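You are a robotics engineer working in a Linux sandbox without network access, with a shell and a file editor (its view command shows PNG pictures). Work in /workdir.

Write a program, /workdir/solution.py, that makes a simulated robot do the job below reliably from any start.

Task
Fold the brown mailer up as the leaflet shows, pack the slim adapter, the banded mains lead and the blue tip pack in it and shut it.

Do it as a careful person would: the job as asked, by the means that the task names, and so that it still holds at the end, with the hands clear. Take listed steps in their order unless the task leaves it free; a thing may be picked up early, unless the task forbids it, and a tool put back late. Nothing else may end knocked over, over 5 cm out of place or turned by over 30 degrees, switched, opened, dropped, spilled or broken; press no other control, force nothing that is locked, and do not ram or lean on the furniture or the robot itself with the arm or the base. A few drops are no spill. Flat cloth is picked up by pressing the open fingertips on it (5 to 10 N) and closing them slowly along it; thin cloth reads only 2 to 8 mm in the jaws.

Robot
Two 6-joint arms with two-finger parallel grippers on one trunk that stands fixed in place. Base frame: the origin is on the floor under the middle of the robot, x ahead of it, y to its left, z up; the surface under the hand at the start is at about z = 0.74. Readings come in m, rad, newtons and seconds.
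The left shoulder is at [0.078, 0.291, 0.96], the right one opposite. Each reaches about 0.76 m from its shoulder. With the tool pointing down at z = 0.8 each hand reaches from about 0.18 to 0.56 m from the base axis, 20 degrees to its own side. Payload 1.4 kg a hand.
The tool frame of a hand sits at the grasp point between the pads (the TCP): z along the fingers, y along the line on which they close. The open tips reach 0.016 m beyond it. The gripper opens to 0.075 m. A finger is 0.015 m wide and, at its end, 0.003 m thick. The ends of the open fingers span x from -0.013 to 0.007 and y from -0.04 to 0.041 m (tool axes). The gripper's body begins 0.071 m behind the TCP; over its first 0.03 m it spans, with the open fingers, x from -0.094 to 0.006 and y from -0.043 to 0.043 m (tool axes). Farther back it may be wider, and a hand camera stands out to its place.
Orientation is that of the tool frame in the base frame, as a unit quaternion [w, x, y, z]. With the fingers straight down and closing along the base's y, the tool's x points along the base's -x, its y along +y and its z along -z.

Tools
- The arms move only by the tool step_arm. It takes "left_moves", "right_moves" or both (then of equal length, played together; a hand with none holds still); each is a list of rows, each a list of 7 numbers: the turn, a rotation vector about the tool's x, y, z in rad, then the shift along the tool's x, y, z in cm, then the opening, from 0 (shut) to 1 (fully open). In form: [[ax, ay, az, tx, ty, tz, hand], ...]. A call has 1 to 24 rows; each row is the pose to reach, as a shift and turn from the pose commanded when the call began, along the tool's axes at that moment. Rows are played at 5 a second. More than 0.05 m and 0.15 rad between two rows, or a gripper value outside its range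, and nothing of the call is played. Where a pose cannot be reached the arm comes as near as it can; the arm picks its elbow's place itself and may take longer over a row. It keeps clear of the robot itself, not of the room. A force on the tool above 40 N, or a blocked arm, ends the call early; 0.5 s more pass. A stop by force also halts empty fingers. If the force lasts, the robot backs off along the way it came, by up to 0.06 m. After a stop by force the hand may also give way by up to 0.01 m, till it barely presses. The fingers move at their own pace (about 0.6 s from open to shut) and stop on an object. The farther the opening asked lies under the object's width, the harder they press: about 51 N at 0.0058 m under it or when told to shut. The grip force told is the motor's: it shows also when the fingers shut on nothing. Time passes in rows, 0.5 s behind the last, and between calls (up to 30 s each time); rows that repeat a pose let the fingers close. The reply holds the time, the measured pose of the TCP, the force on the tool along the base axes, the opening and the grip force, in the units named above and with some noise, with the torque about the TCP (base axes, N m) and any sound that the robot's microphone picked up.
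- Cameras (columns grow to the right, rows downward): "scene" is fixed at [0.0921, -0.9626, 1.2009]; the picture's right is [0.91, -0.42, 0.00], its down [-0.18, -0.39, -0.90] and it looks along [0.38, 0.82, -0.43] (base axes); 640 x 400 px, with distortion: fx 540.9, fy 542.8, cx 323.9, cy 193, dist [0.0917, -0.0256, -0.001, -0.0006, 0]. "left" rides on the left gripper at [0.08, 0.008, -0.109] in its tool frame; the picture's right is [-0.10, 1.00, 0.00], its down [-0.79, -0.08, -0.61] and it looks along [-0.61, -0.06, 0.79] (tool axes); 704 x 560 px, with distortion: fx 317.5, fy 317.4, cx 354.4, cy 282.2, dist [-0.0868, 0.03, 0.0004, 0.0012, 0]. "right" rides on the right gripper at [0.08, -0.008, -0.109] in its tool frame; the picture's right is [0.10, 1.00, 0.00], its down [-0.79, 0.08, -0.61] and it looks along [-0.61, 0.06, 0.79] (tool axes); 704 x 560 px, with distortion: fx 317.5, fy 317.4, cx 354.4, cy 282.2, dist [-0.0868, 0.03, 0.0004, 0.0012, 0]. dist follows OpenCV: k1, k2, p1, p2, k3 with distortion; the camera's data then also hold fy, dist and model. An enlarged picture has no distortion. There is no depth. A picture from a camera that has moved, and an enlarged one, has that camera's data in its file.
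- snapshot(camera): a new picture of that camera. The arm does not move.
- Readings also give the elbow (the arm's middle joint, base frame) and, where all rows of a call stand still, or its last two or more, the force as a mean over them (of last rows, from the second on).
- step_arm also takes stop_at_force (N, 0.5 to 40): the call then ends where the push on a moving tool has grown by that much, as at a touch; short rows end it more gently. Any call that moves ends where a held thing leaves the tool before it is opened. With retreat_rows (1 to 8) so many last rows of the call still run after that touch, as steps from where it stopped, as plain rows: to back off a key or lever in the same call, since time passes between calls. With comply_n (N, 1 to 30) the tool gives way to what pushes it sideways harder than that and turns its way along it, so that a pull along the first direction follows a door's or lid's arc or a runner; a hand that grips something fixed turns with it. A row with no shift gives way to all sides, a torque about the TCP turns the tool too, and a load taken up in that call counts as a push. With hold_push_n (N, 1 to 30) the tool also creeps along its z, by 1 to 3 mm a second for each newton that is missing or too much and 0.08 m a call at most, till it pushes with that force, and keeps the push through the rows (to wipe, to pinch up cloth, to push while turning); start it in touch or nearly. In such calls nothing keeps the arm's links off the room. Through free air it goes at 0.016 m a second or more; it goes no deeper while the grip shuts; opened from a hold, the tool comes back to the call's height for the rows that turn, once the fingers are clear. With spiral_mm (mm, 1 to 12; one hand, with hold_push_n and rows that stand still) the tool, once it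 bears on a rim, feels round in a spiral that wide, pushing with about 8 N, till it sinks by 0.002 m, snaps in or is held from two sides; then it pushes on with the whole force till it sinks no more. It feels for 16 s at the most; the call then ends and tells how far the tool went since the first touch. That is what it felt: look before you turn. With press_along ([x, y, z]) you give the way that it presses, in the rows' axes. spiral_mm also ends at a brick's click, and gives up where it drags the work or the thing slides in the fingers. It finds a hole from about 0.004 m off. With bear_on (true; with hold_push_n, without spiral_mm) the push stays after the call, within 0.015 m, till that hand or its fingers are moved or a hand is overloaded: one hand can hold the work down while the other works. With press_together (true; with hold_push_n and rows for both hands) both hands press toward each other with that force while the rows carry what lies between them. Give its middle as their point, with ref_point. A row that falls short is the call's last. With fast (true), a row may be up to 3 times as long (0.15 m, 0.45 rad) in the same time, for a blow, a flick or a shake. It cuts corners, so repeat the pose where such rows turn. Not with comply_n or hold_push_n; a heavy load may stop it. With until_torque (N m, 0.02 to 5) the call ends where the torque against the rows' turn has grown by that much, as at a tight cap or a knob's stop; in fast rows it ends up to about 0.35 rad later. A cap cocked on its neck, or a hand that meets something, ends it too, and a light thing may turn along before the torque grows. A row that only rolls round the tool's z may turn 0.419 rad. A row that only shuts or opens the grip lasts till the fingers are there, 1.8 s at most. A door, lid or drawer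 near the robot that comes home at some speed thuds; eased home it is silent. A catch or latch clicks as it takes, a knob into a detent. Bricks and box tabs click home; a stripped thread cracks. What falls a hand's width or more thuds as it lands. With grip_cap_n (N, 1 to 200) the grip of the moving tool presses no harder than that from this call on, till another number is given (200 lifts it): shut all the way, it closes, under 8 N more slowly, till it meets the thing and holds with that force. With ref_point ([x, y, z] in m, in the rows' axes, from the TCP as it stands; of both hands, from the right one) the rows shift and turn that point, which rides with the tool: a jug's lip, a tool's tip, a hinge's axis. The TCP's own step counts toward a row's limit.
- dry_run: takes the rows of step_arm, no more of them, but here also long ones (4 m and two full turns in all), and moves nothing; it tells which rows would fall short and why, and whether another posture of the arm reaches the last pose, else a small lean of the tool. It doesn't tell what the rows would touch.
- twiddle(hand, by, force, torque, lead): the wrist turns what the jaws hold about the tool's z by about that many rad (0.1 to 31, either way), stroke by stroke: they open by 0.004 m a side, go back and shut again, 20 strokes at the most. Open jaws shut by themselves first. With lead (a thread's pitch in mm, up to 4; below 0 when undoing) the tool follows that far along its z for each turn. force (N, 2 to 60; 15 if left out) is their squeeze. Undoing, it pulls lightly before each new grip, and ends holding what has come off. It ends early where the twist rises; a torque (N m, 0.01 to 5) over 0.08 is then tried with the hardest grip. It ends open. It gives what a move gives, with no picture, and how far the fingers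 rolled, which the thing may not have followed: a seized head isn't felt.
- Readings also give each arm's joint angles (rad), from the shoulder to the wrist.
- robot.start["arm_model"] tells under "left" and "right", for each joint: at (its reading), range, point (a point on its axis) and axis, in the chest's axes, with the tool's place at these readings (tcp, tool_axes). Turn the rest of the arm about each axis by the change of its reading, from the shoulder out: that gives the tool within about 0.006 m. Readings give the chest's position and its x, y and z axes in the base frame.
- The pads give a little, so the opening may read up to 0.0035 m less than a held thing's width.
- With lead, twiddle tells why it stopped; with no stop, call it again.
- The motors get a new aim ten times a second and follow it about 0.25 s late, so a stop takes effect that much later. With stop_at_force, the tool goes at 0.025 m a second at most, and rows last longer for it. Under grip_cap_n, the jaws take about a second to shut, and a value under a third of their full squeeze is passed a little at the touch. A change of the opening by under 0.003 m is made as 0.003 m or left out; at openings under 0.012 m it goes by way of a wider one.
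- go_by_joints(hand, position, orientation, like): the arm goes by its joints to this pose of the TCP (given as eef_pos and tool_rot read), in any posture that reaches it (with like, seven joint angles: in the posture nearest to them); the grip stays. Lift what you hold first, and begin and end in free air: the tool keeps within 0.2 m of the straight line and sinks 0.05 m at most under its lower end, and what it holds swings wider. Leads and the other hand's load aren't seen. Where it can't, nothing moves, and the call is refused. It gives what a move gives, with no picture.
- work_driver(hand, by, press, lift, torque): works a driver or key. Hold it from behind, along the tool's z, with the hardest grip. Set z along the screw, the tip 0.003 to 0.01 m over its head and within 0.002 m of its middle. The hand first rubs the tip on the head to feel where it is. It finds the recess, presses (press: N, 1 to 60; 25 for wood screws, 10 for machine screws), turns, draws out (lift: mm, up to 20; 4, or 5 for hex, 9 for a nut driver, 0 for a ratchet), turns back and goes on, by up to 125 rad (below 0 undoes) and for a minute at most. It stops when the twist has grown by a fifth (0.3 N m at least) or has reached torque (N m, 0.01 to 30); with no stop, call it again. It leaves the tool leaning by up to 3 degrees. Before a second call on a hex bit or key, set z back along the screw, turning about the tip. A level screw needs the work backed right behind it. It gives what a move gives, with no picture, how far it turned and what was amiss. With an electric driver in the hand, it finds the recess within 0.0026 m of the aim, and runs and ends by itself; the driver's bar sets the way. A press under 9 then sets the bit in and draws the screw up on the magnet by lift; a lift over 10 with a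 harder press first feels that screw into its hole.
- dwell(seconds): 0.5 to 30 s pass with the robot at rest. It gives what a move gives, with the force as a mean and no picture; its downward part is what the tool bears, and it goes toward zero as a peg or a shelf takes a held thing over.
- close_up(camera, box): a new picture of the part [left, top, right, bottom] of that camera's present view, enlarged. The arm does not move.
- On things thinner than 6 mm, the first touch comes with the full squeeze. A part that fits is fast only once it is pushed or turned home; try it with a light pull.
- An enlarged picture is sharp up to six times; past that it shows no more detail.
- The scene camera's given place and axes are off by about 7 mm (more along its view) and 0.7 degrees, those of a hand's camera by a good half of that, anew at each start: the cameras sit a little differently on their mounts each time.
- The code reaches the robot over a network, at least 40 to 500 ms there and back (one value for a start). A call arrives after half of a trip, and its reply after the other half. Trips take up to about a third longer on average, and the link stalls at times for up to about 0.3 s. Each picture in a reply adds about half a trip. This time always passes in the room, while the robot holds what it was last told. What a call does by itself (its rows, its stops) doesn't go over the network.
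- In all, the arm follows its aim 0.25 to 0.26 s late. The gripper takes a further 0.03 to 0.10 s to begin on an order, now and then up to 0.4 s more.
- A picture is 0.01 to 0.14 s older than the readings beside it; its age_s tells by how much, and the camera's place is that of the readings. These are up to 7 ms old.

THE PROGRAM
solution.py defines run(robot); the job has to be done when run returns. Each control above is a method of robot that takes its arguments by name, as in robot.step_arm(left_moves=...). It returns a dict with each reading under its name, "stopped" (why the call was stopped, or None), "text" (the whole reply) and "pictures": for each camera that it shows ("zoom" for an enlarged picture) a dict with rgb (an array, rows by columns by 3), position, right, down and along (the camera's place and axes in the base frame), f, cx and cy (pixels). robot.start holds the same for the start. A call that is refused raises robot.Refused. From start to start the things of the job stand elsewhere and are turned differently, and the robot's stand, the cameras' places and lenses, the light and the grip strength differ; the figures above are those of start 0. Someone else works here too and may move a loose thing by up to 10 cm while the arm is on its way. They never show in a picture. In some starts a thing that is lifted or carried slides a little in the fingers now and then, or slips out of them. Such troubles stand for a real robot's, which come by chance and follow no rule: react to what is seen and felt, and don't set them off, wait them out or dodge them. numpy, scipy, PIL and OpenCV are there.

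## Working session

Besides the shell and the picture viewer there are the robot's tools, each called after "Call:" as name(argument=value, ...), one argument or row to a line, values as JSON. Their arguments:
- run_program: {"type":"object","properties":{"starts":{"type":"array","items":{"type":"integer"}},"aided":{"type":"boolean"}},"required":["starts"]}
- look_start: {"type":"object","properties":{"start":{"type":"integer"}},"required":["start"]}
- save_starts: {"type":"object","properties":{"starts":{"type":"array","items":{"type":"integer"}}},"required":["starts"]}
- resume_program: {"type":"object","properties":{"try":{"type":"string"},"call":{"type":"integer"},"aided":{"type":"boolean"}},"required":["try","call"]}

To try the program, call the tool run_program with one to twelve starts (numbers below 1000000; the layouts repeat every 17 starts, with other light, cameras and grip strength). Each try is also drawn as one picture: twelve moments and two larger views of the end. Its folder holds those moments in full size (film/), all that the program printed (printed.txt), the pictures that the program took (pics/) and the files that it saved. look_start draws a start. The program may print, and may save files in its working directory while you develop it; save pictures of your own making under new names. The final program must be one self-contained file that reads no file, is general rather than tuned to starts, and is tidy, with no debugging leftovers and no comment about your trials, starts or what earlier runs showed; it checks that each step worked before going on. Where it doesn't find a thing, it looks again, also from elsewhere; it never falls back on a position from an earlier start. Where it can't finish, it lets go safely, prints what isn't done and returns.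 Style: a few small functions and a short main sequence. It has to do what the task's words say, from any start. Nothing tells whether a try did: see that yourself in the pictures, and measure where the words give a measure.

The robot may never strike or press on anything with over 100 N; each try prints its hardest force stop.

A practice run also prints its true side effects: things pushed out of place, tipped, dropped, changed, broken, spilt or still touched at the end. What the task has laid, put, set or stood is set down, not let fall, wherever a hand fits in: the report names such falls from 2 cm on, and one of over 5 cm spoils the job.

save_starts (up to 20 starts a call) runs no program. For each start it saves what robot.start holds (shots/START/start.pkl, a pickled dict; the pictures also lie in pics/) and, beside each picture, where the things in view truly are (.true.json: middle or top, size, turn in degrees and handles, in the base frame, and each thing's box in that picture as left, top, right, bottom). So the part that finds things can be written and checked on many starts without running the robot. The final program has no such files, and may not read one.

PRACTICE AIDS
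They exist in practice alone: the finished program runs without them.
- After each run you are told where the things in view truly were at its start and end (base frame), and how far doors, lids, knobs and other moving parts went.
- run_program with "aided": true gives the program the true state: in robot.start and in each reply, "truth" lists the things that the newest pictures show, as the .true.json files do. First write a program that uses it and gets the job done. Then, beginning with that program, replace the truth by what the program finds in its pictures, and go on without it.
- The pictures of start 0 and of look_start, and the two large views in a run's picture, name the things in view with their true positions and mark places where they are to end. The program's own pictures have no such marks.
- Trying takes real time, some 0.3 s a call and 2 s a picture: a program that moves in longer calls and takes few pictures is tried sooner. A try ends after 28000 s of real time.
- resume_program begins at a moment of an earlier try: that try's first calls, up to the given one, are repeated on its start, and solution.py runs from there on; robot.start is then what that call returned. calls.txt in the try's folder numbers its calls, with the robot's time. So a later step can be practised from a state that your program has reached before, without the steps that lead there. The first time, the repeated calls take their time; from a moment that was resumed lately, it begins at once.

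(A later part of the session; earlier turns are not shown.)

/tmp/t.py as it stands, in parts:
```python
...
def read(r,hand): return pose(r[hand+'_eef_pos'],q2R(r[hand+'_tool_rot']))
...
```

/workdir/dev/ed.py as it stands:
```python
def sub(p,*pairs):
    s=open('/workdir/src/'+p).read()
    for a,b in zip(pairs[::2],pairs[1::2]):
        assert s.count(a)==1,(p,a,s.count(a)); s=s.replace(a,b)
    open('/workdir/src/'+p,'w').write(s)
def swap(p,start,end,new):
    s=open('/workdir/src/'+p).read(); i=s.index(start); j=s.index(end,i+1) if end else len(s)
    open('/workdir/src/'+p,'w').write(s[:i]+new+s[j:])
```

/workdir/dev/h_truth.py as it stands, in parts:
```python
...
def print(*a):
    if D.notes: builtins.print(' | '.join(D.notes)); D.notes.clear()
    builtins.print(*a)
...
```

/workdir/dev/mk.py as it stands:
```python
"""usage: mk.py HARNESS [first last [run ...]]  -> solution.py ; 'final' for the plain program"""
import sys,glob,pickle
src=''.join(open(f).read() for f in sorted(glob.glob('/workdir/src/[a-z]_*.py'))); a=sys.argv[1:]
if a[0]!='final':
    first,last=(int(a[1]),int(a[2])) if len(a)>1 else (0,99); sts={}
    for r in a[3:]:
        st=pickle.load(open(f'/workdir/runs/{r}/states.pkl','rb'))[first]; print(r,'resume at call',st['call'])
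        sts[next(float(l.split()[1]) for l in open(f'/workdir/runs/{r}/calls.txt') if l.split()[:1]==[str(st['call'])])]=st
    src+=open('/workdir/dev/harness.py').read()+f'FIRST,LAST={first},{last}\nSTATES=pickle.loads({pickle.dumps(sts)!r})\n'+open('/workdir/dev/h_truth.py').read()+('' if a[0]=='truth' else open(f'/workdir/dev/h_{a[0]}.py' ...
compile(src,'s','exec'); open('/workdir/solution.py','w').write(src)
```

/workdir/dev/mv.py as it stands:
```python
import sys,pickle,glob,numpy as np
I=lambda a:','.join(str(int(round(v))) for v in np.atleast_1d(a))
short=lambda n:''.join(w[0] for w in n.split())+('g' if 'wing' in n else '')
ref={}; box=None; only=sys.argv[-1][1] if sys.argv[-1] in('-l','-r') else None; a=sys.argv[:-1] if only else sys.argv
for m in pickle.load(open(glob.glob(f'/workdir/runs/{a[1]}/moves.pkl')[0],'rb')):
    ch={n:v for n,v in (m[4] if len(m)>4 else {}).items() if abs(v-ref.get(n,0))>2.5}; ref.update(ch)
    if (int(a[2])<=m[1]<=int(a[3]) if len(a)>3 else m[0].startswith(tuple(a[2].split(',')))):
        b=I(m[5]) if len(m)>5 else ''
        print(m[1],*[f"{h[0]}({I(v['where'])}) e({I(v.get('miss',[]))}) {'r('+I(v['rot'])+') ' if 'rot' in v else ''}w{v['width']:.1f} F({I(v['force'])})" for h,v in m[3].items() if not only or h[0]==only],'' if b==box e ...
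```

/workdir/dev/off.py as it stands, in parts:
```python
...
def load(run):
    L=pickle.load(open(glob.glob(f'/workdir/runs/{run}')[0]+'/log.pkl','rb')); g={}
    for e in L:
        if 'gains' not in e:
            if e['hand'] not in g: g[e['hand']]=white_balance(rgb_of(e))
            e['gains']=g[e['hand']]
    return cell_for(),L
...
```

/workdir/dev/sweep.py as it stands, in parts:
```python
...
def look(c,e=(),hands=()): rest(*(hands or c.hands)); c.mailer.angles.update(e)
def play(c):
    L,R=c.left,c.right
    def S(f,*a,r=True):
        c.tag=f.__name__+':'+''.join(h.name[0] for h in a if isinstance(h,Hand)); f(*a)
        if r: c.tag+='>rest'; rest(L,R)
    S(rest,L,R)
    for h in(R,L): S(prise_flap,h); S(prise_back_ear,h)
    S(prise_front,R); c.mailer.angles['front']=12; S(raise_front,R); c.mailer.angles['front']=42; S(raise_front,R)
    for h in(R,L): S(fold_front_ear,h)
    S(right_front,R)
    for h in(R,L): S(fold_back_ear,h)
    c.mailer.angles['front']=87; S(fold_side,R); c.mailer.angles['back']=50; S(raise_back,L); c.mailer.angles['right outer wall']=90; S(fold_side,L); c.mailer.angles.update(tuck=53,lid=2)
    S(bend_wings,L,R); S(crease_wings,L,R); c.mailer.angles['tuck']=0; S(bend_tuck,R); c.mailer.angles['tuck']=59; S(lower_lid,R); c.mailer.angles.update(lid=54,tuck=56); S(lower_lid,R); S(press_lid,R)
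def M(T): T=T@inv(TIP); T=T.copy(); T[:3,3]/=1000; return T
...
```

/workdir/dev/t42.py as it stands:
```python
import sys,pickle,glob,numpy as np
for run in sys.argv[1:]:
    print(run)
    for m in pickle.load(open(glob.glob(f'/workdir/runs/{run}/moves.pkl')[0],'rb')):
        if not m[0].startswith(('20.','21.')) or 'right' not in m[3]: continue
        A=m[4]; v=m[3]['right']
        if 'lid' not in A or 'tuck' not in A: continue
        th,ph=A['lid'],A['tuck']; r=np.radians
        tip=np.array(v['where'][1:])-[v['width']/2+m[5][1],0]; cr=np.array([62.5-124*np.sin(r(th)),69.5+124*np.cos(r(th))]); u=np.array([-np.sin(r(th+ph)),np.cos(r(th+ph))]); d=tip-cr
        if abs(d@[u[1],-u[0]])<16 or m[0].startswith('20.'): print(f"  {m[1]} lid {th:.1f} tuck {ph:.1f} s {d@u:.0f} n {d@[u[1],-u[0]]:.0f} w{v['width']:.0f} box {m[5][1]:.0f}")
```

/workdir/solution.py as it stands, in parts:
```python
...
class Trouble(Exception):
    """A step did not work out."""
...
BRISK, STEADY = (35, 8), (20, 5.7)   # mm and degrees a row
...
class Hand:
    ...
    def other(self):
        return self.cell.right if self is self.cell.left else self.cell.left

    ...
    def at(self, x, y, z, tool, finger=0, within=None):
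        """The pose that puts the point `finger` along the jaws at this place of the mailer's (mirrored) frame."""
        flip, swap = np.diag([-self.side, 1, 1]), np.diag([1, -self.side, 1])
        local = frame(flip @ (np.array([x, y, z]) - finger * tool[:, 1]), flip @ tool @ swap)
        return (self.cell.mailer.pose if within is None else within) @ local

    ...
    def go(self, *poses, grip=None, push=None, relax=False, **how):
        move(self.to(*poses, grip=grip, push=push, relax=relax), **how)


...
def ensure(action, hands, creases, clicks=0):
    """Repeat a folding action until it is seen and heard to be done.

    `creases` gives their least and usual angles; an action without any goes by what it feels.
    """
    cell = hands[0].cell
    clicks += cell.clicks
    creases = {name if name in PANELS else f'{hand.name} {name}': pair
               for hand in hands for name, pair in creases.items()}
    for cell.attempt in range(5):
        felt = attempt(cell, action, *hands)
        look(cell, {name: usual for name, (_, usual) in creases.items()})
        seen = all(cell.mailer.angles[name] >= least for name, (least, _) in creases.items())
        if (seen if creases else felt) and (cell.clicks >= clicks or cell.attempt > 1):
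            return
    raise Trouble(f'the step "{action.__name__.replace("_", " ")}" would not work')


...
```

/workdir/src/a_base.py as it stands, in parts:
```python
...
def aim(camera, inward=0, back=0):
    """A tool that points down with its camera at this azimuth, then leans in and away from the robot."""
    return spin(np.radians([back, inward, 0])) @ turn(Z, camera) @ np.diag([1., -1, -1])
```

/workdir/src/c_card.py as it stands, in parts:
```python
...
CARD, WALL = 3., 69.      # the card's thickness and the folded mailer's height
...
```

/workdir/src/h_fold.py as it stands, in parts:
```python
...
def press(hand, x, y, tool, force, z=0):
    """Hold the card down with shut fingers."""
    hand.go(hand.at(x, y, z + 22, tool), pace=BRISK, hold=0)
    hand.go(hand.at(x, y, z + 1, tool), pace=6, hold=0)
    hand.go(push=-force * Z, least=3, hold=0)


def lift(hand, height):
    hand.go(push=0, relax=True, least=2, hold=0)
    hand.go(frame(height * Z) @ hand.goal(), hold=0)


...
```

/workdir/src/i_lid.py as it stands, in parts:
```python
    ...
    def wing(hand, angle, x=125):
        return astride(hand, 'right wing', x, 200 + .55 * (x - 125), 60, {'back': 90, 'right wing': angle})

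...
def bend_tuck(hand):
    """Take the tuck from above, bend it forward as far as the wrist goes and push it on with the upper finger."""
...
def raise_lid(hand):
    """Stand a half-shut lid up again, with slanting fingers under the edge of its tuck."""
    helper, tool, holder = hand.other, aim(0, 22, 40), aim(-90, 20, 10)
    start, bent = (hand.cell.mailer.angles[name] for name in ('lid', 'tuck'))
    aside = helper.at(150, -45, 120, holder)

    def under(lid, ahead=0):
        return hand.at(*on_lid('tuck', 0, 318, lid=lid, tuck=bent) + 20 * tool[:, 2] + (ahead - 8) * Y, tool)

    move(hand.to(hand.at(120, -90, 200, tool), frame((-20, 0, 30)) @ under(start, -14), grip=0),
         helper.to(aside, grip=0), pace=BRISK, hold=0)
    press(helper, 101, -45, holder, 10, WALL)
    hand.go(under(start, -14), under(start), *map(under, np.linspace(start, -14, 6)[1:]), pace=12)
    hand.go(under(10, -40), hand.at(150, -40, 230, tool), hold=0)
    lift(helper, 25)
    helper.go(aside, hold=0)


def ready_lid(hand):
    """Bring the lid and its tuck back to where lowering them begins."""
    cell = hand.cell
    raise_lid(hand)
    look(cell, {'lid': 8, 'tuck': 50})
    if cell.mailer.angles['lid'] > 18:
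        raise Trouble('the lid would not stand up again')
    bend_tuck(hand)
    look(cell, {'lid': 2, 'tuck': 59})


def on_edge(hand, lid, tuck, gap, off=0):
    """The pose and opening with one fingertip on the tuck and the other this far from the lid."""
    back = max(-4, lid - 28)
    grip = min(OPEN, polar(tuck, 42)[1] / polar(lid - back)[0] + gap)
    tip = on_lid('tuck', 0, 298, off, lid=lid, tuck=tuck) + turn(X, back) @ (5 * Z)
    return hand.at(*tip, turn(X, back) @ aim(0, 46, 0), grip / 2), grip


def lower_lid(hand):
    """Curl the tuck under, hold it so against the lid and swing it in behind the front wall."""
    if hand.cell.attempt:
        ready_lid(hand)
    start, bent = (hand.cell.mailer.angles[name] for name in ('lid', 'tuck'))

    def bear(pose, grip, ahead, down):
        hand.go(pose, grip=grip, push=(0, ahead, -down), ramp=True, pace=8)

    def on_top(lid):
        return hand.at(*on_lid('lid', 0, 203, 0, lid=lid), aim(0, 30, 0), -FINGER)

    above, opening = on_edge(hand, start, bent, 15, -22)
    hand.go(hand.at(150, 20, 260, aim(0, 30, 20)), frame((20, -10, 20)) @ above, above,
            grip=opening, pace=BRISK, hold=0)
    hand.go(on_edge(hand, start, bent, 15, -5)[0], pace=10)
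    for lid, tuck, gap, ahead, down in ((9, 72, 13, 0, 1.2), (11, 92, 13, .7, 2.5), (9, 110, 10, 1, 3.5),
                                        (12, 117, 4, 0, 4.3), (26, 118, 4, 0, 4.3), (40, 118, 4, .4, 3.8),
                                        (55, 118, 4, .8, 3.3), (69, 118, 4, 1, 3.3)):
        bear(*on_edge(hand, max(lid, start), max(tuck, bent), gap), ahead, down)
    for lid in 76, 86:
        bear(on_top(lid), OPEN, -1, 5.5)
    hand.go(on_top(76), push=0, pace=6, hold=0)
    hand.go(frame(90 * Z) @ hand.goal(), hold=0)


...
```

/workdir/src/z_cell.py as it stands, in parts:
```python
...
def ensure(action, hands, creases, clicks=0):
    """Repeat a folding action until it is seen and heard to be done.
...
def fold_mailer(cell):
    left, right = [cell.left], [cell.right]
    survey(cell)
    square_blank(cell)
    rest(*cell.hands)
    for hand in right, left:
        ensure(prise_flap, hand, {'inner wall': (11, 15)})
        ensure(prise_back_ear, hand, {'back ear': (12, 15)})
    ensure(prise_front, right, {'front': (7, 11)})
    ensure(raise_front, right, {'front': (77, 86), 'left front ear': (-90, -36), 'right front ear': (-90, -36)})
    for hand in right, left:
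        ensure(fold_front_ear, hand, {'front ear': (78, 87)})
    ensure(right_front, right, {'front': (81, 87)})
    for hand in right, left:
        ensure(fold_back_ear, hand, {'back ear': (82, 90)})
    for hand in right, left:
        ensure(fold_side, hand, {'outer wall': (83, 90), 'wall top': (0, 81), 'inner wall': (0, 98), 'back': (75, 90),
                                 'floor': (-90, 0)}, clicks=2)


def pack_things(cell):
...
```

```bash
cd /workdir; python3 - <<'E'
exec(open('dev/ed.py').read())
sub('i_lid.py',"aim(0, 22, 40), aim(-90, 20, 10)","aim(0, 22, 40), aim(-90, 50, 10)","press(helper, 101, -45, holder, 10, WALL)","press(helper, 97, -40, holder, 12, WALL)")
E
cd dev; sed -i 's/c.mailer.angles.update(lid=54,tuck=56); S(lower_lid,R)/c.mailer.angles.update(lid=54,tuck=56); S(ready_lid,R)/' sweep.py; python3 sweep.py "[(385,0),(365,80),(375,0)]" 2>&1 | grep -E "==|TROUBLE|_lid"; cd ..; python3 dev/mk.py lidfail 20 99 095_start4 106_start14
```

```text
== 385 0 calls 336 rows 1862
   ready_lid:r  m0.17r4 PED(3, 'r', -5, -104, 98)
== 365 80 calls 336 rows 1857
   ready_lid:r  plate39 told35('l', 'cam') PED(1, 'r', -5, -119, 117)
== 375 0 calls 336 rows 1859
   ready_lid:r  m0.16r4 PED(1, 'r', -6, -119, 121)
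095_start4 resume at call 465
106_start14 resume at call 470
```

Call:
resume_program(
  try="106_start14",
  call=470,
  aided=true,
)

```text
start 14: the program ran to its end; ended at 1331 s after 194 calls; force stops 0; side effects: none; picture: runs/131_start14/film.png
truly, at the start (base frame, m): brown mailer middle [0.412, 0.002, 0.741], turned -98.0 degrees; slim adapter middle [0.333, 0.317, 0.753], turned -158.0 degrees; brown mailer inside top [0.416, 0.001, 0.743], turned -98.0 degrees; banded mains lead middle [0.585, 0.225, 0.749], turned 165.0 degrees; blue tip pack middle [0.345, -0.379, 0.749], turned 79.0 degrees; brown mailer right front ear middle [0.299, -0.113, 0.741], turned to -0.0 degrees (shut 90.0, open 0.0); brown mailer front wall middle [0.315, 0.015, 0.741], turned to 0.0 degrees (shut 90.0, open 0.0); brown mailer right outer wall middle [0.394, -0.135, 0.741], turned to 0.0 degrees (shut 90.0, open 0.0); brown mailer left front ear middle [0.333, 0.142, 0.741], turned to -0.0 degrees (shut 90.0, open 0.0); brown mailer right wall top middle [0.389, -0.172, 0.741], turned to 0.0 degrees (shut 90.0, open 0.0); brown mailer right inner wall middle [0.384, -0.208, 0.741], turned to 0.0 degrees (shut 90.0, open 0.0); brown mailer left wall top middle [0.436, 0.175, 0.741], turned to 0.0 degrees (shut 90.0, open 0.0); brown mailer left outer wall middle [0.43, 0.138, 0.741], turned to 0.0 degrees (shut 90.0, open 0.0); brown mailer left inner wall middle [0.44, 0.211, 0.741], turned to 0.0 degrees (shut 90.0, open 0.0); brown mailer right back ear middle [0.491, -0.139, 0.741], turned to 0.0 degrees (shut 90.0, open 0.0); brown mailer back wall middle [0.509, -0.012, 0.741], turned to -0.0 degrees (shut 90.0, open 0.0)
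truly, at the end (base frame, m): brown mailer middle [0.394, 0.032, 0.741], turned -94.0 degrees; slim adapter middle [0.403, 0.081, 0.756], turned 176.0 degrees; brown mailer inside top [0.398, 0.032, 0.743], turned -94.0 degrees; banded mains lead middle [0.392, 0.029, 0.752], turned 175.0 degrees; blue tip pack middle [0.376, -0.019, 0.752], turned 176.0 degrees; brown mailer right lid wing middle [0.384, -0.057, 0.824], turned to 93.9 degrees (shut 90.0, open 0.0); brown mailer left lid wing middle [0.396, 0.123, 0.824], turned to 93.4 degrees (shut 90.0, open 0.0); brown mailer right wall top middle [0.387, -0.068, 0.81], turned to 82.1 degrees (shut 90.0, open 0.0); brown mailer left wall top middle [0.401, 0.132, 0.81], turned to 89.3 degrees (shut 90.0, open 0.0); brown mailer tuck flap middle [0.324, 0.037, 0.871], turned to 50.0 degrees (shut 90.0, open 0.0); brown mailer right outer wall middle [0.387, -0.071, 0.776], turned to 89.7 degrees (shut 90.0, open 0.0); brown mailer right inner wall middle [0.387, -0.064, 0.777], turned to 97.3 degrees (shut 90.0, open 0.0); brown mailer left outer wall middle [0.401, 0.136, 0.776], turned to 89.6 degrees (shut 90.0, open 0.0); brown mailer left inner wall middle [0.401, 0.129, 0.776], turned to 90.1 degrees (shut 90.0, open 0.0); brown mailer lid middle [0.405, 0.032, 0.844], turned to 54.8 degrees (shut 90.0, open 0.0); brown mailer front wall middle [0.331, 0.037, 0.775], turned to 91.0 degrees (shut 90.0, open 0.0)
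truly, parts that move: brown mailer right front ear turns from 90 (shut) to 0 (open) degrees: -0 at the start, -0 to 89.6 on the way, 89.6 at the end; brown mailer front wall turns from 90 (shut) to 0 (open) degrees: 0 at the start, 0 to 91.1 on the way, 91 at the end; brown mailer right outer wall turns from 90 (shut) to 0 (open) degrees: 0 at the start, 0 to 89.7 on the way, 89.7 at the end; brown mailer left front ear turns from 90 (shut) to 0 (open) degrees: -0 at the start, -0 to 89.6 on the way, 89.6 at the end; brown mailer right wall top turns from 90 (shut) to 0 (open) degrees: 0 at the start, 0 to 82.1 on the way, 82.1 at the end; brown mailer right inner wall turns from 90 (shut) to 0 (open) degrees: 0 at the start, 0 to 97.8 on the way, 97.3 at the end; brown mailer left wall top turns from 90 (shut) to 0 (open) degrees: 0 at the start, 0 to 89.4 on the way, 89.3 at the end; brown mailer left outer wall turns from 90 (shut) to 0 (open) degrees: 0 at the start, 0 to 90.4 on the way, 89.6 at the end
20 t58 !liw98 | 21 f78 l51 t53 ERR -1,-2,0 !f91 !liw98 | 21#1 f91 l8 t50 | 21#1 l8 | 21#1 l55 | 21#2 l5 | 21#2 l6 | 21#2 l55 t49 | 21#3 l6 | 21#3 l7 t54 | 21#3 f94 l55 t50 | 21#4 l8 | 21#4 l8 t51 | 21#4 f94 l56
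Stopped because the step "lower lid" would not work. The mailer is not shut.
t 1331 calls 664 real 360
```

```bash
cd /workdir; python3 dev/mv.py 131_start14 21. -r | sed -n 15,58p;  python3 dev/mv.py 131_start14 20. -r
```

```text
496 r(172,-44,200) e(1,1,0) r(0,0,0) w75.0 F(0,1,-2) [-2,3,-1]
499 r(-7,-124,149) e(0,0,1) r(0,0,0) w0.0 F(-1,-4,0) [1,2,0]
500 
501 
502 
503 r(-8,40,219) e() w0.0 F(-4,-4,-1)  l-3 lwt86 liw93
504 r(-9,58,222) e(-2,-1,-2) r(-1,0,1) w0.0 F(-5,-4,-1)  l-9
505 r(150,-40,232) e(0,0,2) r(0,0,0) w0.0 F(1,3,0)  l9
506 
507 
508 
509 r(173,-45,201) e(-1,1,1) r(0,0,0) w75.0 F(-3,-2,-1) 
512 r(3,0,232) e(4,-7,-10) r(-2,-2,0) w75.0 F(0,0,2) [-1,-1,0]
513 r(3,40,211) e(2,-1,-3) r(0,0,0) w75.0 F(-3,-4,-1) 
514 r(3,39,209) e(3,-1,-5) r(-1,0,-1) w2.1 F(-4,-3,0)  l4 t45
515 r(-1,30,194) e(1,0,-2) r(0,0,0) w2.1 F(0,0,6)  t82
516 r(2,22,180) e(2,1,-2) r(0,-1,-1) w16.1 F(-1,-1,9)  l12 t93
517 r(2,25,168) e(1,3,10) r(1,1,-1) w38.2 F(-3,-2,6)  t103
518 r(-2,39,216) e(-2,2,6) r(1,1,0) w37.6 F(-1,1,-3)  t52
519 r(193,-15,234) e(3,5,4) r(2,0,-1) w37.6 F(1,1,-3)  t49
520 r(171,-49,199) e(-1,0,-1) r(0,0,0) w74.7 F(-3,-1,-2) 
523 r(3,42,226) e(4,-5,-11) r(-1,-2,0) w48.6 F(6,2,1) [0,0,0]
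524 r(2,38,220) e(2,0,-2) r(0,-1,0) w48.6 F(6,3,1) 
525 r(4,30,196) e(4,-1,-7) r(-1,-1,0) w54.5 F(6,1,2)  l23
526 r(4,23,184) e(4,-4,-2) r(-2,-1,-1) w57.8 F(4,0,5)  l29 t60
527 r(7,35,165) e(5,1,-11) r(0,-2,-1) w50.0 F(1,0,1) [0,2,0] l34
528 r(8,22,150) e(9,-3,-18) r(-2,-3,-1) w43.3 F(5,2,1)  l40
529 r(10,5,135) e(10,-2,-17) r(-2,-3,-1) w46.2 F(6,2,0) [0,1,0] l54
530 r(10,-14,121) e(10,-3,-15) r(-2,-3,-1) w46.2 F(3,2,1)  l68
531 r(11,-29,100) e(11,-3,-14) r(-2,-3,-1) w46.2 F(3,2,0) [0,2,0] l83
532 r(3,-30,95) e(3,4,4) r(1,0,-1) w46.0 F(-2,-3,9) [-3,4,0] l87 t47
533 r(5,-47,79) e(4,-6,-9) r(-1,-2,0) w74.7 F(-3,-2,2)  t54
534 r(2,-50,77) e(3,-4,1) r(-1,-1,0) w74.5 F(0,0,14)  t48
535 r(1,-42,91) e(0,-1,3) r(0,0,0) w74.7 F(-2,0,-1)  l78
536 r(-3,-40,181) e(-3,2,2) r(1,1,0) w74.7 F(-1,0,-2)  l54
537 r(175,-48,197) e(1,0,-3) r(0,-1,0) w74.7 F(2,2,-1) 
540 r(-6,-130,140) e(1,-1,-2) r(0,0,0) w0.0 F(0,-4,0) [0,0,0]
541 
542 
543 
544 r(-8,41,223) e() w0.0 F(-4,-4,-2)  l-4
545 r(-9,60,226) e(-2,-3,-1) r(-1,0,1) w0.0 F(-5,-4,-1)  l-10
546 r(148,-39,232) e(-2,1,2) r(0,0,0) w0.0 F(2,3,1)  l8
547 
471 r(0,58,262) e(-1,7,-4) r(1,0,-1) w75.0 F(-4,-1,-3) [1,-1,0] f89 b90 rfe90 rbe90 row90 rwt82 riw98 rwg94 lfe90 lbe90 low90 lwt81 liw98 lwg94
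472 r(-1,57,222) e(0,0,-2) r(0,0,0) w75.0 F(-5,-4,-3) 
473 r(1,56,223) e(1,-2,-2) r(0,-1,-1) w2.1 F(-5,-5,0) [1,1,0] t9
474 r(0,32,195) e(0,0,0) r(0,0,0) w2.1 F(-1,1,6) [1,-1,0] t84
475 r(0,23,183) e(0,2,1) r(0,0,0) w16.5 F(0,1,8) [1,0,0] l5 t89
476 r(1,24,161) e(1,1,2) r(0,0,0) w38.6 F(-2,-1,4)  t119
477 r(-3,40,221) e(-3,3,10) r(2,2,0) w38.0 F(-1,0,-3)  l0 t61
478 r(193,-15,233) e(3,5,3) r(1,0,-1) w38.0 F(0,0,-3) 
479 r(171,-43,200) e(-2,0,0) r(0,0,0) w75.0 F(-4,-1,-2) 
```

```bash
cd /workdir; python3 - <<'E'
exec(open('dev/ed.py').read())
sub('i_lid.py',"np.linspace(start, -14, 6)","np.linspace(start, -32, 7)")
E
cd dev; python3 sweep.py "[(385,0),(365,80),(395,0)]" 2>&1 | grep -E "==|TROUBLE|_lid"; cd ..; python3 dev/mk.py lidfail 20 99 095_start4 106_start14; sed -i 's/for cell.attempt in range(5):/for cell.attempt in range(3):/' solution.py
```

```text
== 385 0 calls 336 rows 1868
   ready_lid:r  m0.17r4 PED(3, 'r', -5, -104, 98)
== 365 80 calls 336 rows 1863
   ready_lid:r  plate39 told35('l', 'cam') PED(1, 'r', -5, -119, 117)
== 395 0 calls 336 rows 1871
   ready_lid:r  m0.18r4 PED(10, 'r', -5, -109, 106)
095_start4 resume at call 465
106_start14 resume at call 470
```

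Call:
resume_program(
  try="106_start14",
  call=470,
  aided=true,
)

```text
start 14: the program ran to its end; ended at 1126 s after 101 calls; force stops 0; side effects: none; picture: runs/132_start14/film.png
truly, at the start (base frame, m): brown mailer middle [0.412, 0.002, 0.741], turned -98.0 degrees; slim adapter middle [0.333, 0.317, 0.753], turned -158.0 degrees; brown mailer inside top [0.416, 0.001, 0.743], turned -98.0 degrees; banded mains lead middle [0.585, 0.225, 0.749], turned 165.0 degrees; blue tip pack middle [0.345, -0.379, 0.749], turned 79.0 degrees; brown mailer right front ear middle [0.299, -0.113, 0.741], turned to -0.0 degrees (shut 90.0, open 0.0); brown mailer front wall middle [0.315, 0.015, 0.741], turned to 0.0 degrees (shut 90.0, open 0.0); brown mailer right outer wall middle [0.394, -0.135, 0.741], turned to 0.0 degrees (shut 90.0, open 0.0); brown mailer left front ear middle [0.333, 0.142, 0.741], turned to -0.0 degrees (shut 90.0, open 0.0); brown mailer right wall top middle [0.389, -0.172, 0.741], turned to 0.0 degrees (shut 90.0, open 0.0); brown mailer right inner wall middle [0.384, -0.208, 0.741], turned to 0.0 degrees (shut 90.0, open 0.0); brown mailer left wall top middle [0.436, 0.175, 0.741], turned to 0.0 degrees (shut 90.0, open 0.0); brown mailer left outer wall middle [0.43, 0.138, 0.741], turned to 0.0 degrees (shut 90.0, open 0.0); brown mailer left inner wall middle [0.44, 0.211, 0.741], turned to 0.0 degrees (shut 90.0, open 0.0); brown mailer right back ear middle [0.491, -0.139, 0.741], turned to 0.0 degrees (shut 90.0, open 0.0); brown mailer back wall middle [0.509, -0.012, 0.741], turned to -0.0 degrees (shut 90.0, open 0.0)
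truly, at the end (base frame, m): brown mailer middle [0.399, 0.024, 0.741], turned -89.0 degrees; slim adapter middle [0.402, 0.072, 0.756], turned -179.0 degrees; brown mailer inside top [0.403, 0.024, 0.743], turned -89.0 degrees; banded mains lead middle [0.396, 0.019, 0.752], turned -179.0 degrees; blue tip pack middle [0.384, -0.029, 0.752], turned -179.0 degrees; brown mailer left lid wing middle [0.443, 0.115, 0.875], turned to 93.5 degrees (shut 90.0, open 0.0); brown mailer right lid wing middle [0.446, -0.065, 0.875], turned to 94.1 degrees (shut 90.0, open 0.0); brown mailer right wall top middle [0.401, -0.076, 0.81], turned to 81.7 degrees (shut 90.0, open 0.0); brown mailer left wall top middle [0.397, 0.124, 0.81], turned to 87.7 degrees (shut 90.0, open 0.0); brown mailer right front ear middle [0.366, -0.077, 0.774], turned to 89.6 degrees (shut 90.0, open 0.0); brown mailer right outer wall middle [0.401, -0.08, 0.776], turned to 89.7 degrees (shut 90.0, open 0.0); brown mailer right inner wall middle [0.401, -0.073, 0.777], turned to 97.6 degrees (shut 90.0, open 0.0); brown mailer left outer wall middle [0.397, 0.127, 0.776], turned to 89.6 degrees (shut 90.0, open 0.0); brown mailer left inner wall middle [0.397, 0.12, 0.776], turned to 91.7 degrees (shut 90.0, open 0.0); brown mailer tuck flap middle [0.447, 0.025, 0.944], turned to 75.2 degrees (shut 90.0, open 0.0); brown mailer right back ear middle [0.437, -0.076, 0.775], turned to 89.6 degrees (shut 90.0, open 0.0)
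truly, parts that move: brown mailer right front ear turns from 90 (shut) to 0 (open) degrees: -0 at the start, -0 to 89.6 on the way, 89.6 at the end; brown mailer front wall turns from 90 (shut) to 0 (open) degrees: 0 at the start, 0 to 91.1 on the way, 90.6 at the end; brown mailer right outer wall turns from 90 (shut) to 0 (open) degrees: 0 at the start, 0 to 89.7 on the way, 89.7 at the end; brown mailer left front ear turns from 90 (shut) to 0 (open) degrees: -0 at the start, -0 to 89.6 on the way, 89.6 at the end; brown mailer right wall top turns from 90 (shut) to 0 (open) degrees: 0 at the start, 0 to 81.7 on the way, 81.7 at the end; brown mailer right inner wall turns from 90 (shut) to 0 (open) degrees: 0 at the start, 0 to 97.8 on the way, 97.6 at the end; brown mailer left wall top turns from 90 (shut) to 0 (open) degrees: 0 at the start, 0 to 87.8 on the way, 87.7 at the end; brown mailer left outer wall turns from 90 (shut) to 0 (open) degrees: 0 at the start, 0 to 90.3 on the way, 89.6 at the end
20 t61 !liw98 | 21 f78 l52 t52 !f91 !liw98 | 21#1 f90 l-6 t48 !liw93 | 21#1 l-6 t72 !liw93 | 21#1 l50 t58 moved -2,14,3 !liw93 | 21#2 l-6 | 21#2 l-6 t74
lower_lid: a place is out of the right hand's reach
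21#2 l-6
Stopped because the step "lower lid" would not work. The mailer is not shut.
t 1125 calls 571 real 280
```

```bash
cd /workdir; python3 dev/mv.py 132_start14 21. -r | sed -n 20,52p; python3 dev/t42.py 132_start14 | sed -n 18,50p
```

```text
503 r(-7,52,221) e() w0.0 F(-4,-3,-1)  l-7 lwt85 liw94
504 r(-8,110,214) e(-1,-3,-5) r(-1,0,1) w0.0 F(-6,-4,-2) [0,1,0] l-27
505 r(150,-40,233) e(0,0,3) r(0,1,0) w0.0 F(1,2,2)  l-5
506 
507 
508 
509 r(173,-45,200) e(-1,1,0) r(0,0,0) w75.0 F(-4,-2,-2) 
512 r(4,0,232) e(4,-8,-11) r(-2,-2,0) w75.0 F(1,0,2) [-2,-1,0]
513 r(3,41,212) e(1,0,-3) r(0,0,0) w75.0 F(-3,-4,-1) 
514 r(2,43,216) e(2,3,1) r(1,0,-1) w2.1 F(-2,-2,1) [-2,0,0] l-1
515 r(-1,31,195) e(0,1,-1) r(0,0,0) w2.1 F(1,1,6) [-2,-1,0] t88
516 r(3,22,172) e(3,1,-10) r(-1,-2,0) w16.3 F(0,0,6) [-1,-1,0] l4 t111
517 r(4,19,142) e(3,-3,-16) r(-2,-3,0) w37.6 F(-1,-1,2)  t140
518 r(-3,40,221) e(-3,3,11) r(2,2,0) w37.4 F(0,1,-2)  l-5 t73
519 r(193,-15,234) e(3,5,4) r(1,0,-1) w37.4 F(0,0,-2) 
520 r(171,-49,199) e(-1,-1,-1) r(0,0,0) w75.0 F(-5,-1,-2) 
523 r(4,68,222) e(5,-6,-12) r(-2,-2,0) w54.9 F(6,3,1) [0,-1,0]
524 r(3,68,215) e(3,1,-3) r(0,-1,-1) w54.9 F(7,2,2) 
525 r(3,29,199) e(3,-1,-4) r(-1,-1,0) w54.9 F(6,1,2)  l14
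526 r(2,26,184) e(2,-1,-2) r(-1,-1,-1) w55.1 F(3,1,4)  l24 t85
527 r(4,27,176) e(3,-7,0) r(-2,-1,0) w50.3 F(-4,-2,7) [-1,0,0] t107
528 r(4,7,158) e(5,-18,-11) r(-4,-2,0) w42.8 F(3,2,3) [1,10,3] l40 t102
529 r(6,-10,137) e(6,-16,-15) r(-5,-3,0) w46.0 F(2,2,2) [1,11,3] l49 t98
530 r(9,-25,119) e(9,-13,-16) r(-4,-3,0) w46.0 F(2,1,1)  l58 t95
531 r(10,-36,97) e(10,-10,-17) r(-3,-3,0) w46.0 F(2,3,0)  l70 t92
532 r(7,-41,80) e(7,-7,-11) r(-2,-2,0) w46.0 F(-2,-1,5) [-1,15,3] l78 t87
533 r(3,-43,82) e(3,-2,-6) r(0,-1,0) w75.0 F(-2,-4,2)  l84 t71
534 r(1,-46,78) e(1,-1,3) r(0,0,0) w75.0 F(1,-2,10)  t58
535 r(0,-39,91) e(0,2,3) r(0,0,0) w75.0 F(-1,0,-1)  l79
536 r(-2,-38,181) e(-2,4,2) r(1,1,0) w75.0 F(0,0,-2)  l50
537 r(175,-48,199) e(2,0,-1) r(0,0,0) w75.0 F(2,2,-1) [-1,15,2]
540 r(-7,-123,142) e(2,-1,-3) r(0,0,0) w0.0 F(0,-4,-1) [1,1,0]
541 
  494 lid 78.2 tuck 50.0 s 22 n 13 w75 box 2
  503 lid -7.2 tuck 50.2 s 40 n -0 w0 box 1
  504 lid -26.6 tuck 47.6 s 35 n 4 w0 box 1
  514 lid -1.4 tuck 50.9 s 33 n 2 w2 box -0
  515 lid -1.2 tuck 88.0 s 34 n -0 w2 box -1
  516 lid 3.5 tuck 110.6 s 45 n -3 w16 box -1
  517 lid 5.7 tuck 139.5 s 70 n 11 w38 box -1
  518 lid -4.8 tuck 72.9 s 57 n 8 w37 box -1
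  519 lid -4.8 tuck 72.9 s 113 n -1 w37 box -1
  523 lid -4.8 tuck 72.9 s 40 n 15 w55 box -1
  524 lid -3.3 tuck 72.9 s 33 n 11 w55 box -1
  525 lid 13.5 tuck 73.7 s 31 n 7 w55 box -1
  526 lid 24.0 tuck 84.6 s 11 n 6 w55 box -1
  527 lid 25.6 tuck 106.7 s 9 n 1 w50 box -0
  528 lid 39.9 tuck 102.4 s 10 n 1 w43 box 10
  529 lid 48.7 tuck 98.1 s 19 n 3 w46 box 11
  530 lid 58.0 tuck 95.3 s 21 n 7 w46 box 11
  531 lid 70.4 tuck 91.5 s 18 n 11 w46 box 11
  532 lid 77.9 tuck 86.7 s 21 n 15 w46 box 15
  544 lid -7.8 tuck 57.9 s 42 n -3 w0 box 1
  545 lid -27.1 tuck 55.8 s 38 n 2 w0 box 1
  555 lid -3.2 tuck 60.9 s 36 n 2 w2 box -1
  556 lid -3.0 tuck 89.6 s 38 n -1 w2 box -2
  557 lid 2.8 tuck 111.4 s 47 n -3 w16 box -2
  558 lid 5.1 tuck 145.9 s 84 n 15 w38 box -2
  559 lid -4.6 tuck 75.2 s 57 n 9 w38 box -2
  560 lid -4.6 tuck 75.2 s 110 n 3 w38 box -2
```

```bash
cd /workdir; python3 - <<'E'
import pickle,glob,numpy as np
for f in sorted(glob.glob('runs/11[67]_start*/moves.pkl')):
    M=[m for m in pickle.load(open(f,'rb')) if m[0].startswith('21.') and 'right' in m[3]]
    print(f[5:17],' '.join(f"{m[4].get('lid',-99):.0f}/{m[4].get('tuck',-99):.0f}" for m in M[:12]))
E
```

```text
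116_start17/ -1/66 -0/66 8/80 4/105 5/120 8/127 17/128 33/127 55/124 72/121 80/98 91/89
116_start18/ -1/67 1/67 8/83 5/105 4/118 8/126 16/127 31/127 50/125 70/121 77/100 91/89
116_start21/ 2/59 2/59 9/74 8/96 7/116 10/125 18/125 33/125 51/124 72/119 81/97 91/89
116_start26/ -1/63 1/63 7/80 6/98 5/119 7/126 16/128 31/128 49/127 72/123 79/99 90/90
116_start27/ -1/66 -0/66 5/84 5/100 4/118 8/125 16/127 32/127 50/125 71/121 76/101 90/89
116_start32/ -0/62 -0/62 6/79 6/97 5/118 7/128 14/130 29/130 46/130 69/127 79/99 91/89
117_start22/ -1/62 -1/62 8/77 6/101 5/117 8/125 14/130 30/130 48/129 70/124 79/99 90/90
117_start23/ -1/63 -0/63 6/82 5/104 4/118 8/125 14/138 27/132 42/132 65/129 76/101 87/92
117_start24/ -1/61 1/61 8/79 6/101 6/117 7/126 17/128 32/128 52/126 70/123 79/99 91/89
117_start28/ -0/63 2/63 9/78 6/101 6/117 8/124 17/127 32/127 54/122 70/120 78/100 90/90
117_start29/ 2/54 2/54 10/71 10/96 8/114 10/124 17/125 32/125 49/124 69/123 78/99 88/92
117_start30/ -1/62 0/62 6/81 6/100 5/116 7/125 16/127 31/127 48/126 71/121 79/99 90/90
117_start31/ -1/68 -0/68 6/83 4/104 5/119 7/127 16/127 31/127 50/125 71/121 77/100 91/89
117_start33/ 1/60 2/60 8/78 7/99 7/116 9/124 17/128 32/128 51/126 72/122 81/97 91/89
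```

```bash
cd /workdir; python3 - <<'E'
exec(open('dev/ed.py').read())
sub('i_lid.py',"np.linspace(start, -32, 7)","np.linspace(start, -25, 7)")
swap('i_lid.py','def ready_lid','def on_edge','''def ready_lid(hand):
    """Make ready to lower the lid once more. Its crease is limp by now, so the other hand props a wing."""
    helper, cell = hand.other, hand.cell
    raise_lid(hand)
    look(cell, {'lid': 0, 'tuck': 50})
    if cell.mailer.angles['lid'] > 18:
        raise Trouble('the lid would not stand up again')
    bend_tuck(hand)
    look(cell, {'lid': 0, 'tuck': 65})
    helper.go(helper.at(160, -35, 150, aim(0, 55, 0)), grip=0, pace=BRISK, hold=0)
    helper.go(*(helper.at(x, y, 126, aim(0, 55, 0)) for x, y in ((78, -30), (78, -10))), pace=12, hold=0)


''')
sub('i_lid.py','''    for lid, tuck, gap, ahead, down in ((9, 72, 13, 0, 1.2), (11, 92, 13, .7, 2.5), (9, 110, 10, 1, 3.5),
                                        (12, 117, 4, 0, 4.3), (26, 118, 4, 0, 4.3), (40, 118, 4, .4, 3.8),
                                        (55, 118, 4, .8, 3.3), (69, 118, 4, 1, 3.3)):
        bear(*on_edge(hand, max(lid, start), max(tuck, bent), gap), ahead, down)
''','''    for lid, tuck, gap, *force in (9, 72, 13, 0, 1.2), (11, 92, 13, .7, 2.5), (9, 110, 10, 1, 3.5), (12, 117, 4, 0, 4.3):
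        bear(*on_edge(hand, max(lid, start), max(tuck, bent), gap), *force)
    if hand.cell.attempt:
        hand.other.go(*(hand.other.at(x, -25, z, aim(0, 55, 0)) for x, z in ((95, 126), (180, 160))), hold=0)
    for lid, *force in (26, 0, 4.3), (40, .4, 3.8), (55, .8, 3.3), (69, 1, 3.3):
        bear(*on_edge(hand, lid, 118, 4), *force)
''')
E
cd dev; sed -i 's/S(ready_lid,R)/c.attempt=1; S(lower_lid,R)/' sweep.py;  python3 sweep.py "[(385,0),(365,80),(405,0)]" 2>&1 | grep -E "==|TROUBLE|_lid"; cd ..; python3 dev/mk.py lidfail 20 99 095_start4 106_start14; sed -i 's/for cell.attempt in range(5):/for cell.attempt in range(3):/' solution.py
```

```text
== 385 0 calls 353 rows 1990
   lower_lid:r  m0.17r4 PED(4, 'r', -5, -104, 98)
== 365 80 calls 353 rows 1983
   lower_lid:r  m0.01l6 plate39 told35('l', 'cam') PED(1, 'r', -5, -109, 102)
== 405 0 calls 353 rows 1989
   lower_lid:r  m0.19r4
095_start4 resume at call 465
106_start14 resume at call 470
```

Call:
resume_program(
  try="106_start14",
  call=470,
  aided=true,
)

```text
start 14: the program ran to its end; ended at 1087 s after 83 calls; force stops 0; side effects: none; picture: runs/133_start14/film.png
truly, at the start (base frame, m): brown mailer middle [0.412, 0.002, 0.741], turned -98.0 degrees; slim adapter middle [0.333, 0.317, 0.753], turned -158.0 degrees; brown mailer inside top [0.416, 0.001, 0.743], turned -98.0 degrees; banded mains lead middle [0.585, 0.225, 0.749], turned 165.0 degrees; blue tip pack middle [0.345, -0.379, 0.749], turned 79.0 degrees; brown mailer right front ear middle [0.299, -0.113, 0.741], turned to -0.0 degrees (shut 90.0, open 0.0); brown mailer front wall middle [0.315, 0.015, 0.741], turned to 0.0 degrees (shut 90.0, open 0.0); brown mailer right outer wall middle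 [0.394, -0.135, 0.741], turned to 0.0 degrees (shut 90.0, open 0.0); brown mailer left front ear middle [0.333, 0.142, 0.741], turned to -0.0 degrees (shut 90.0, open 0.0); brown mailer right wall top middle [0.389, -0.172, 0.741], turned to 0.0 degrees (shut 90.0, open 0.0); brown mailer right inner wall middle [0.384, -0.208, 0.741], turned to 0.0 degrees (shut 90.0, open 0.0); brown mailer left wall top middle [0.436, 0.175, 0.741], turned to 0.0 degrees (shut 90.0, open 0.0); brown mailer left outer wall middle [0.43, 0.138, 0.741], turned to 0.0 degrees (shut 90.0, open 0.0); brown mailer left inner wall middle [0.44, 0.211, 0.741], turned to 0.0 degrees (shut 90.0, open 0.0); brown mailer right back ear middle [0.491, -0.139, 0.741], turned to 0.0 degrees (shut 90.0, open 0.0); brown mailer back wall middle [0.509, -0.012, 0.741], turned to -0.0 degrees (shut 90.0, open 0.0)
truly, at the end (base frame, m): brown mailer right wall top middle [0.379, -0.075, 0.81], turned to 81.7 degrees (shut 90.0, open 0.0); brown mailer left wall top middle [0.389, 0.125, 0.81], turned to 88.5 degrees (shut 90.0, open 0.0); brown mailer right front ear middle [0.344, -0.074, 0.775], turned to 89.6 degrees (shut 90.0, open 0.0); brown mailer right outer wall middle [0.379, -0.079, 0.776], turned to 89.7 degrees (shut 90.0, open 0.0); brown mailer right lid wing middle [0.381, -0.066, 0.782], turned to 94.1 degrees (shut 90.0, open 0.0); brown mailer left front ear middle [0.354, 0.126, 0.775], turned to 89.6 degrees (shut 90.0, open 0.0); brown mailer right inner wall middle [0.38, -0.072, 0.777], turned to 97.6 degrees (shut 90.0, open 0.0); brown mailer left outer wall middle [0.389, 0.128, 0.776], turned to 89.6 degrees (shut 90.0, open 0.0); brown mailer left lid wing middle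 [0.39, 0.115, 0.782], turned to 93.6 degrees (shut 90.0, open 0.0); brown mailer left inner wall middle [0.389, 0.121, 0.776], turned to 90.9 degrees (shut 90.0, open 0.0); brown mailer lid middle [0.385, 0.025, 0.807], turned to 91.3 degrees (shut 90.0, open 0.0); brown mailer front wall middle [0.32, 0.028, 0.775], turned to 89.3 degrees (shut 90.0, open 0.0); brown mailer tuck flap middle [0.323, 0.028, 0.774], turned to 88.3 degrees (shut 90.0, open 0.0); brown mailer back wall middle [0.448, 0.021, 0.776], turned to 90.8 degrees (shut 90.0, open 0.0); sticky notes middle [0.59, 0.39, 0.765], turned -104.0 degrees; sticky notes middle [0.59, 0.39, 0.755], turned -94.0 degrees
truly, parts that move: brown mailer right front ear turns from 90 (shut) to 0 (open) degrees: -0 at the start, -0 to 89.6 on the way, 89.6 at the end; brown mailer front wall turns from 90 (shut) to 0 (open) degrees: 0 at the start, 0 to 91.1 on the way, 89.3 at the end; brown mailer right outer wall turns from 90 (shut) to 0 (open) degrees: 0 at the start, 0 to 89.7 on the way, 89.7 at the end; brown mailer left front ear turns from 90 (shut) to 0 (open) degrees: -0 at the start, -0 to 89.6 on the way, 89.6 at the end; brown mailer right wall top turns from 90 (shut) to 0 (open) degrees: 0 at the start, 0 to 81.7 on the way, 81.7 at the end; brown mailer right inner wall turns from 90 (shut) to 0 (open) degrees: 0 at the start, 0 to 97.8 on the way, 97.6 at the end; brown mailer left wall top turns from 90 (shut) to 0 (open) degrees: 0 at the start, 0 to 88.7 on the way, 88.5 at the end; brown mailer left outer wall turns from 90 (shut) to 0 (open) degrees: 0 at the start, 0 to 90.1 on the way, 89.6 at the end
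20 t58 !liw98 | 21 f80 l50 ERR 0,-3,0 !f91 !liw98 | 21#1 f91 l-2 t50 | 21#1 l-2 t68 | 21#1 l98 t99 !l90 !t90 | 22 l96 !l91 !t88
The mailer is folded, packed and shut.
t 1085 calls 553 real 154
```

```bash
cd /workdir; python3 - <<'E'
exec(open('dev/ed.py').read())
sub('h_fold.py',"hand.go(hand.at(x, y, z + 22, tool), pace=BRISK, hold=0)","hand.go(hand.at(x, y, z + 22, tool), grip=0, pace=BRISK, hold=0)")
s=open('src/h_fold.py').read()
s+='''

def seat_walls(*hands):
    """Press both locked side walls right down, so that their tops lie level."""
    for hand in hands:
        hand.go(hand.at(110, -30, 125, aim(-90, 0, 20)), grip=0, pace=BRISK, hold=0)
        press(hand, 98, -15, aim(-90, 0, 20), 15, WALL)
    for hand in hands:
        lift(hand, 50)
'''
s=s.replace("z + 22, tool), grip=0, pace","z + 22, tool), pace")
open('src/h_fold.py','w').write(s)
sub('z_cell.py',"""'floor': (-90, 0)}, clicks=2)
""","""'floor': (-90, 0)}, clicks=2)
    ensure(seat_walls, cell.hands, {})
""")
E
python3 dev/mk.py truth 15 16 117_start22 117_start30 117_start33
```

```text
117_start22 resume at call 401
117_start30 resume at call 375
117_start33 resume at call 376
```

Call:
resume_program(
  try="117_start22",
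  call=401,
  aided=true,
)

```text
start 22: the program ran to its end; ended at 679 s after 15 calls; force stops 0; side effects: none; picture: runs/134_start22/film.png
truly, at the start (base frame, m): brown mailer middle [0.426, -0.01, 0.741], turned -45.0 degrees; slim adapter middle [0.343, 0.263, 0.753], turned -17.0 degrees; brown mailer inside top [0.429, -0.007, 0.743], turned -45.0 degrees; banded mains lead middle [0.522, 0.371, 0.749], turned 173.0 degrees; blue tip pack middle [0.39, -0.286, 0.749], turned 1.0 degrees; brown mailer left front ear middle [0.266, 0.014, 0.741], turned to -0.0 degrees (shut 90.0, open 0.0); brown mailer front wall middle [0.356, -0.079, 0.741], turned to 0.0 degrees (shut 90.0, open 0.0); brown mailer left outer wall middle [0.329, 0.088, 0.741], turned to 0.0 degrees (shut 90.0, open 0.0); brown mailer left wall top middle [0.303, 0.115, 0.741], turned to 0.0 degrees (shut 90.0, open 0.0); brown mailer left inner wall middle [0.277, 0.141, 0.741], turned to 0.0 degrees (shut 90.0, open 0.0); brown mailer right front ear middle [0.447, -0.17, 0.741], turned to -0.0 degrees (shut 90.0, open 0.0); brown mailer left back ear middle [0.404, 0.15, 0.741], turned to 0.0 degrees (shut 90.0, open 0.0); brown mailer back wall middle [0.496, 0.059, 0.741], turned to -0.0 degrees (shut 90.0, open 0.0); brown mailer right outer wall middle [0.522, -0.108, 0.741], turned to 0.0 degrees (shut 90.0, open 0.0); brown mailer left lid wing middle [0.482, 0.211, 0.741], turned to 0.0 degrees (shut 90.0, open 0.0); brown mailer right wall top middle [0.549, -0.134, 0.741], turned to 0.0 degrees (shut 90.0, open 0.0)
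truly, at the end (base frame, m): brown mailer middle [0.392, -0.009, 0.741], turned -93.0 degrees; slim adapter middle [0.339, 0.446, 0.753], turned 90.0 degrees; brown mailer inside top [0.396, -0.01, 0.743], turned -93.0 degrees; banded mains lead middle [0.546, 0.332, 0.749], turned 121.0 degrees; blue tip pack middle [0.437, -0.461, 0.749], turned -1.0 degrees; brown mailer right lid wing middle [0.449, -0.131, 0.873], turned to 0.1 degrees (shut 90.0, open 0.0); brown mailer left lid wing middle [0.463, 0.104, 0.873], turned to 0.2 degrees (shut 90.0, open 0.0); brown mailer right wall top middle [0.386, -0.109, 0.809], turned to 92.7 degrees (shut 90.0, open 0.0); brown mailer left wall top middle [0.398, 0.091, 0.81], turned to 90.1 degrees (shut 90.0, open 0.0); brown mailer right front ear middle [0.351, -0.107, 0.775], turned to 89.6 degrees (shut 90.0, open 0.0); brown mailer right outer wall middle [0.386, -0.113, 0.776], turned to 89.6 degrees (shut 90.0, open 0.0); brown mailer left front ear middle [0.363, 0.093, 0.775], turned to 89.6 degrees (shut 90.0, open 0.0); brown mailer right inner wall middle [0.387, -0.106, 0.776], turned to 86.7 degrees (shut 90.0, open 0.0); brown mailer left outer wall middle [0.398, 0.094, 0.776], turned to 89.6 degrees (shut 90.0, open 0.0); brown mailer left inner wall middle [0.398, 0.087, 0.776], turned to 89.3 degrees (shut 90.0, open 0.0); brown mailer tuck flap middle [0.456, -0.013, 0.965], turned to -0.0 degrees (shut 90.0, open 0.0)
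truly, parts that move: brown mailer left front ear turns from 90 (shut) to 0 (open) degrees: -0 at the start, -0 to 89.7 on the way, 89.6 at the end; brown mailer front wall turns from 90 (shut) to 0 (open) degrees: 0 at the start, 0 to 89.3 on the way, 89.3 at the end; brown mailer left outer wall turns from 90 (shut) to 0 (open) degrees: 0 at the start, 0 to 90.1 on the way, 89.6 at the end; brown mailer left wall top turns from 90 (shut) to 0 (open) degrees: 0 at the start, 0 to 90.9 on the way, 90.1 at the end; brown mailer left inner wall turns from 90 (shut) to 0 (open) degrees: 0 at the start, 0 to 98.7 on the way, 89.3 at the end; brown mailer right front ear turns from 90 (shut) to 0 (open) degrees: -0 at the start, -0 to 89.7 on the way, 89.6 at the end; brown mailer left back ear turns from 90 (shut) to 0 (open) degrees: 0 at the start, 0 to 89.7 on the way, 89.6 at the end; brown mailer back wall turns from 90 (shut) to 0 (open) degrees: -0 at the start, -0 to 89.9 on the way, 89.9 at the end
15  !lwt90 !liw89
t 679 calls 416 real 17
```

```bash
cd /workdir; sed -i 's/aim(-90, 0, 20), 15, WALL)/aim(-90, 0, 20), 12, WALL)/' src/h_fold.py; python3 dev/mk.py truth 15 16 117_start22 117_start30 117_start33
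```

```text
117_start22 resume at call 401
117_start30 resume at call 375
117_start33 resume at call 376
```

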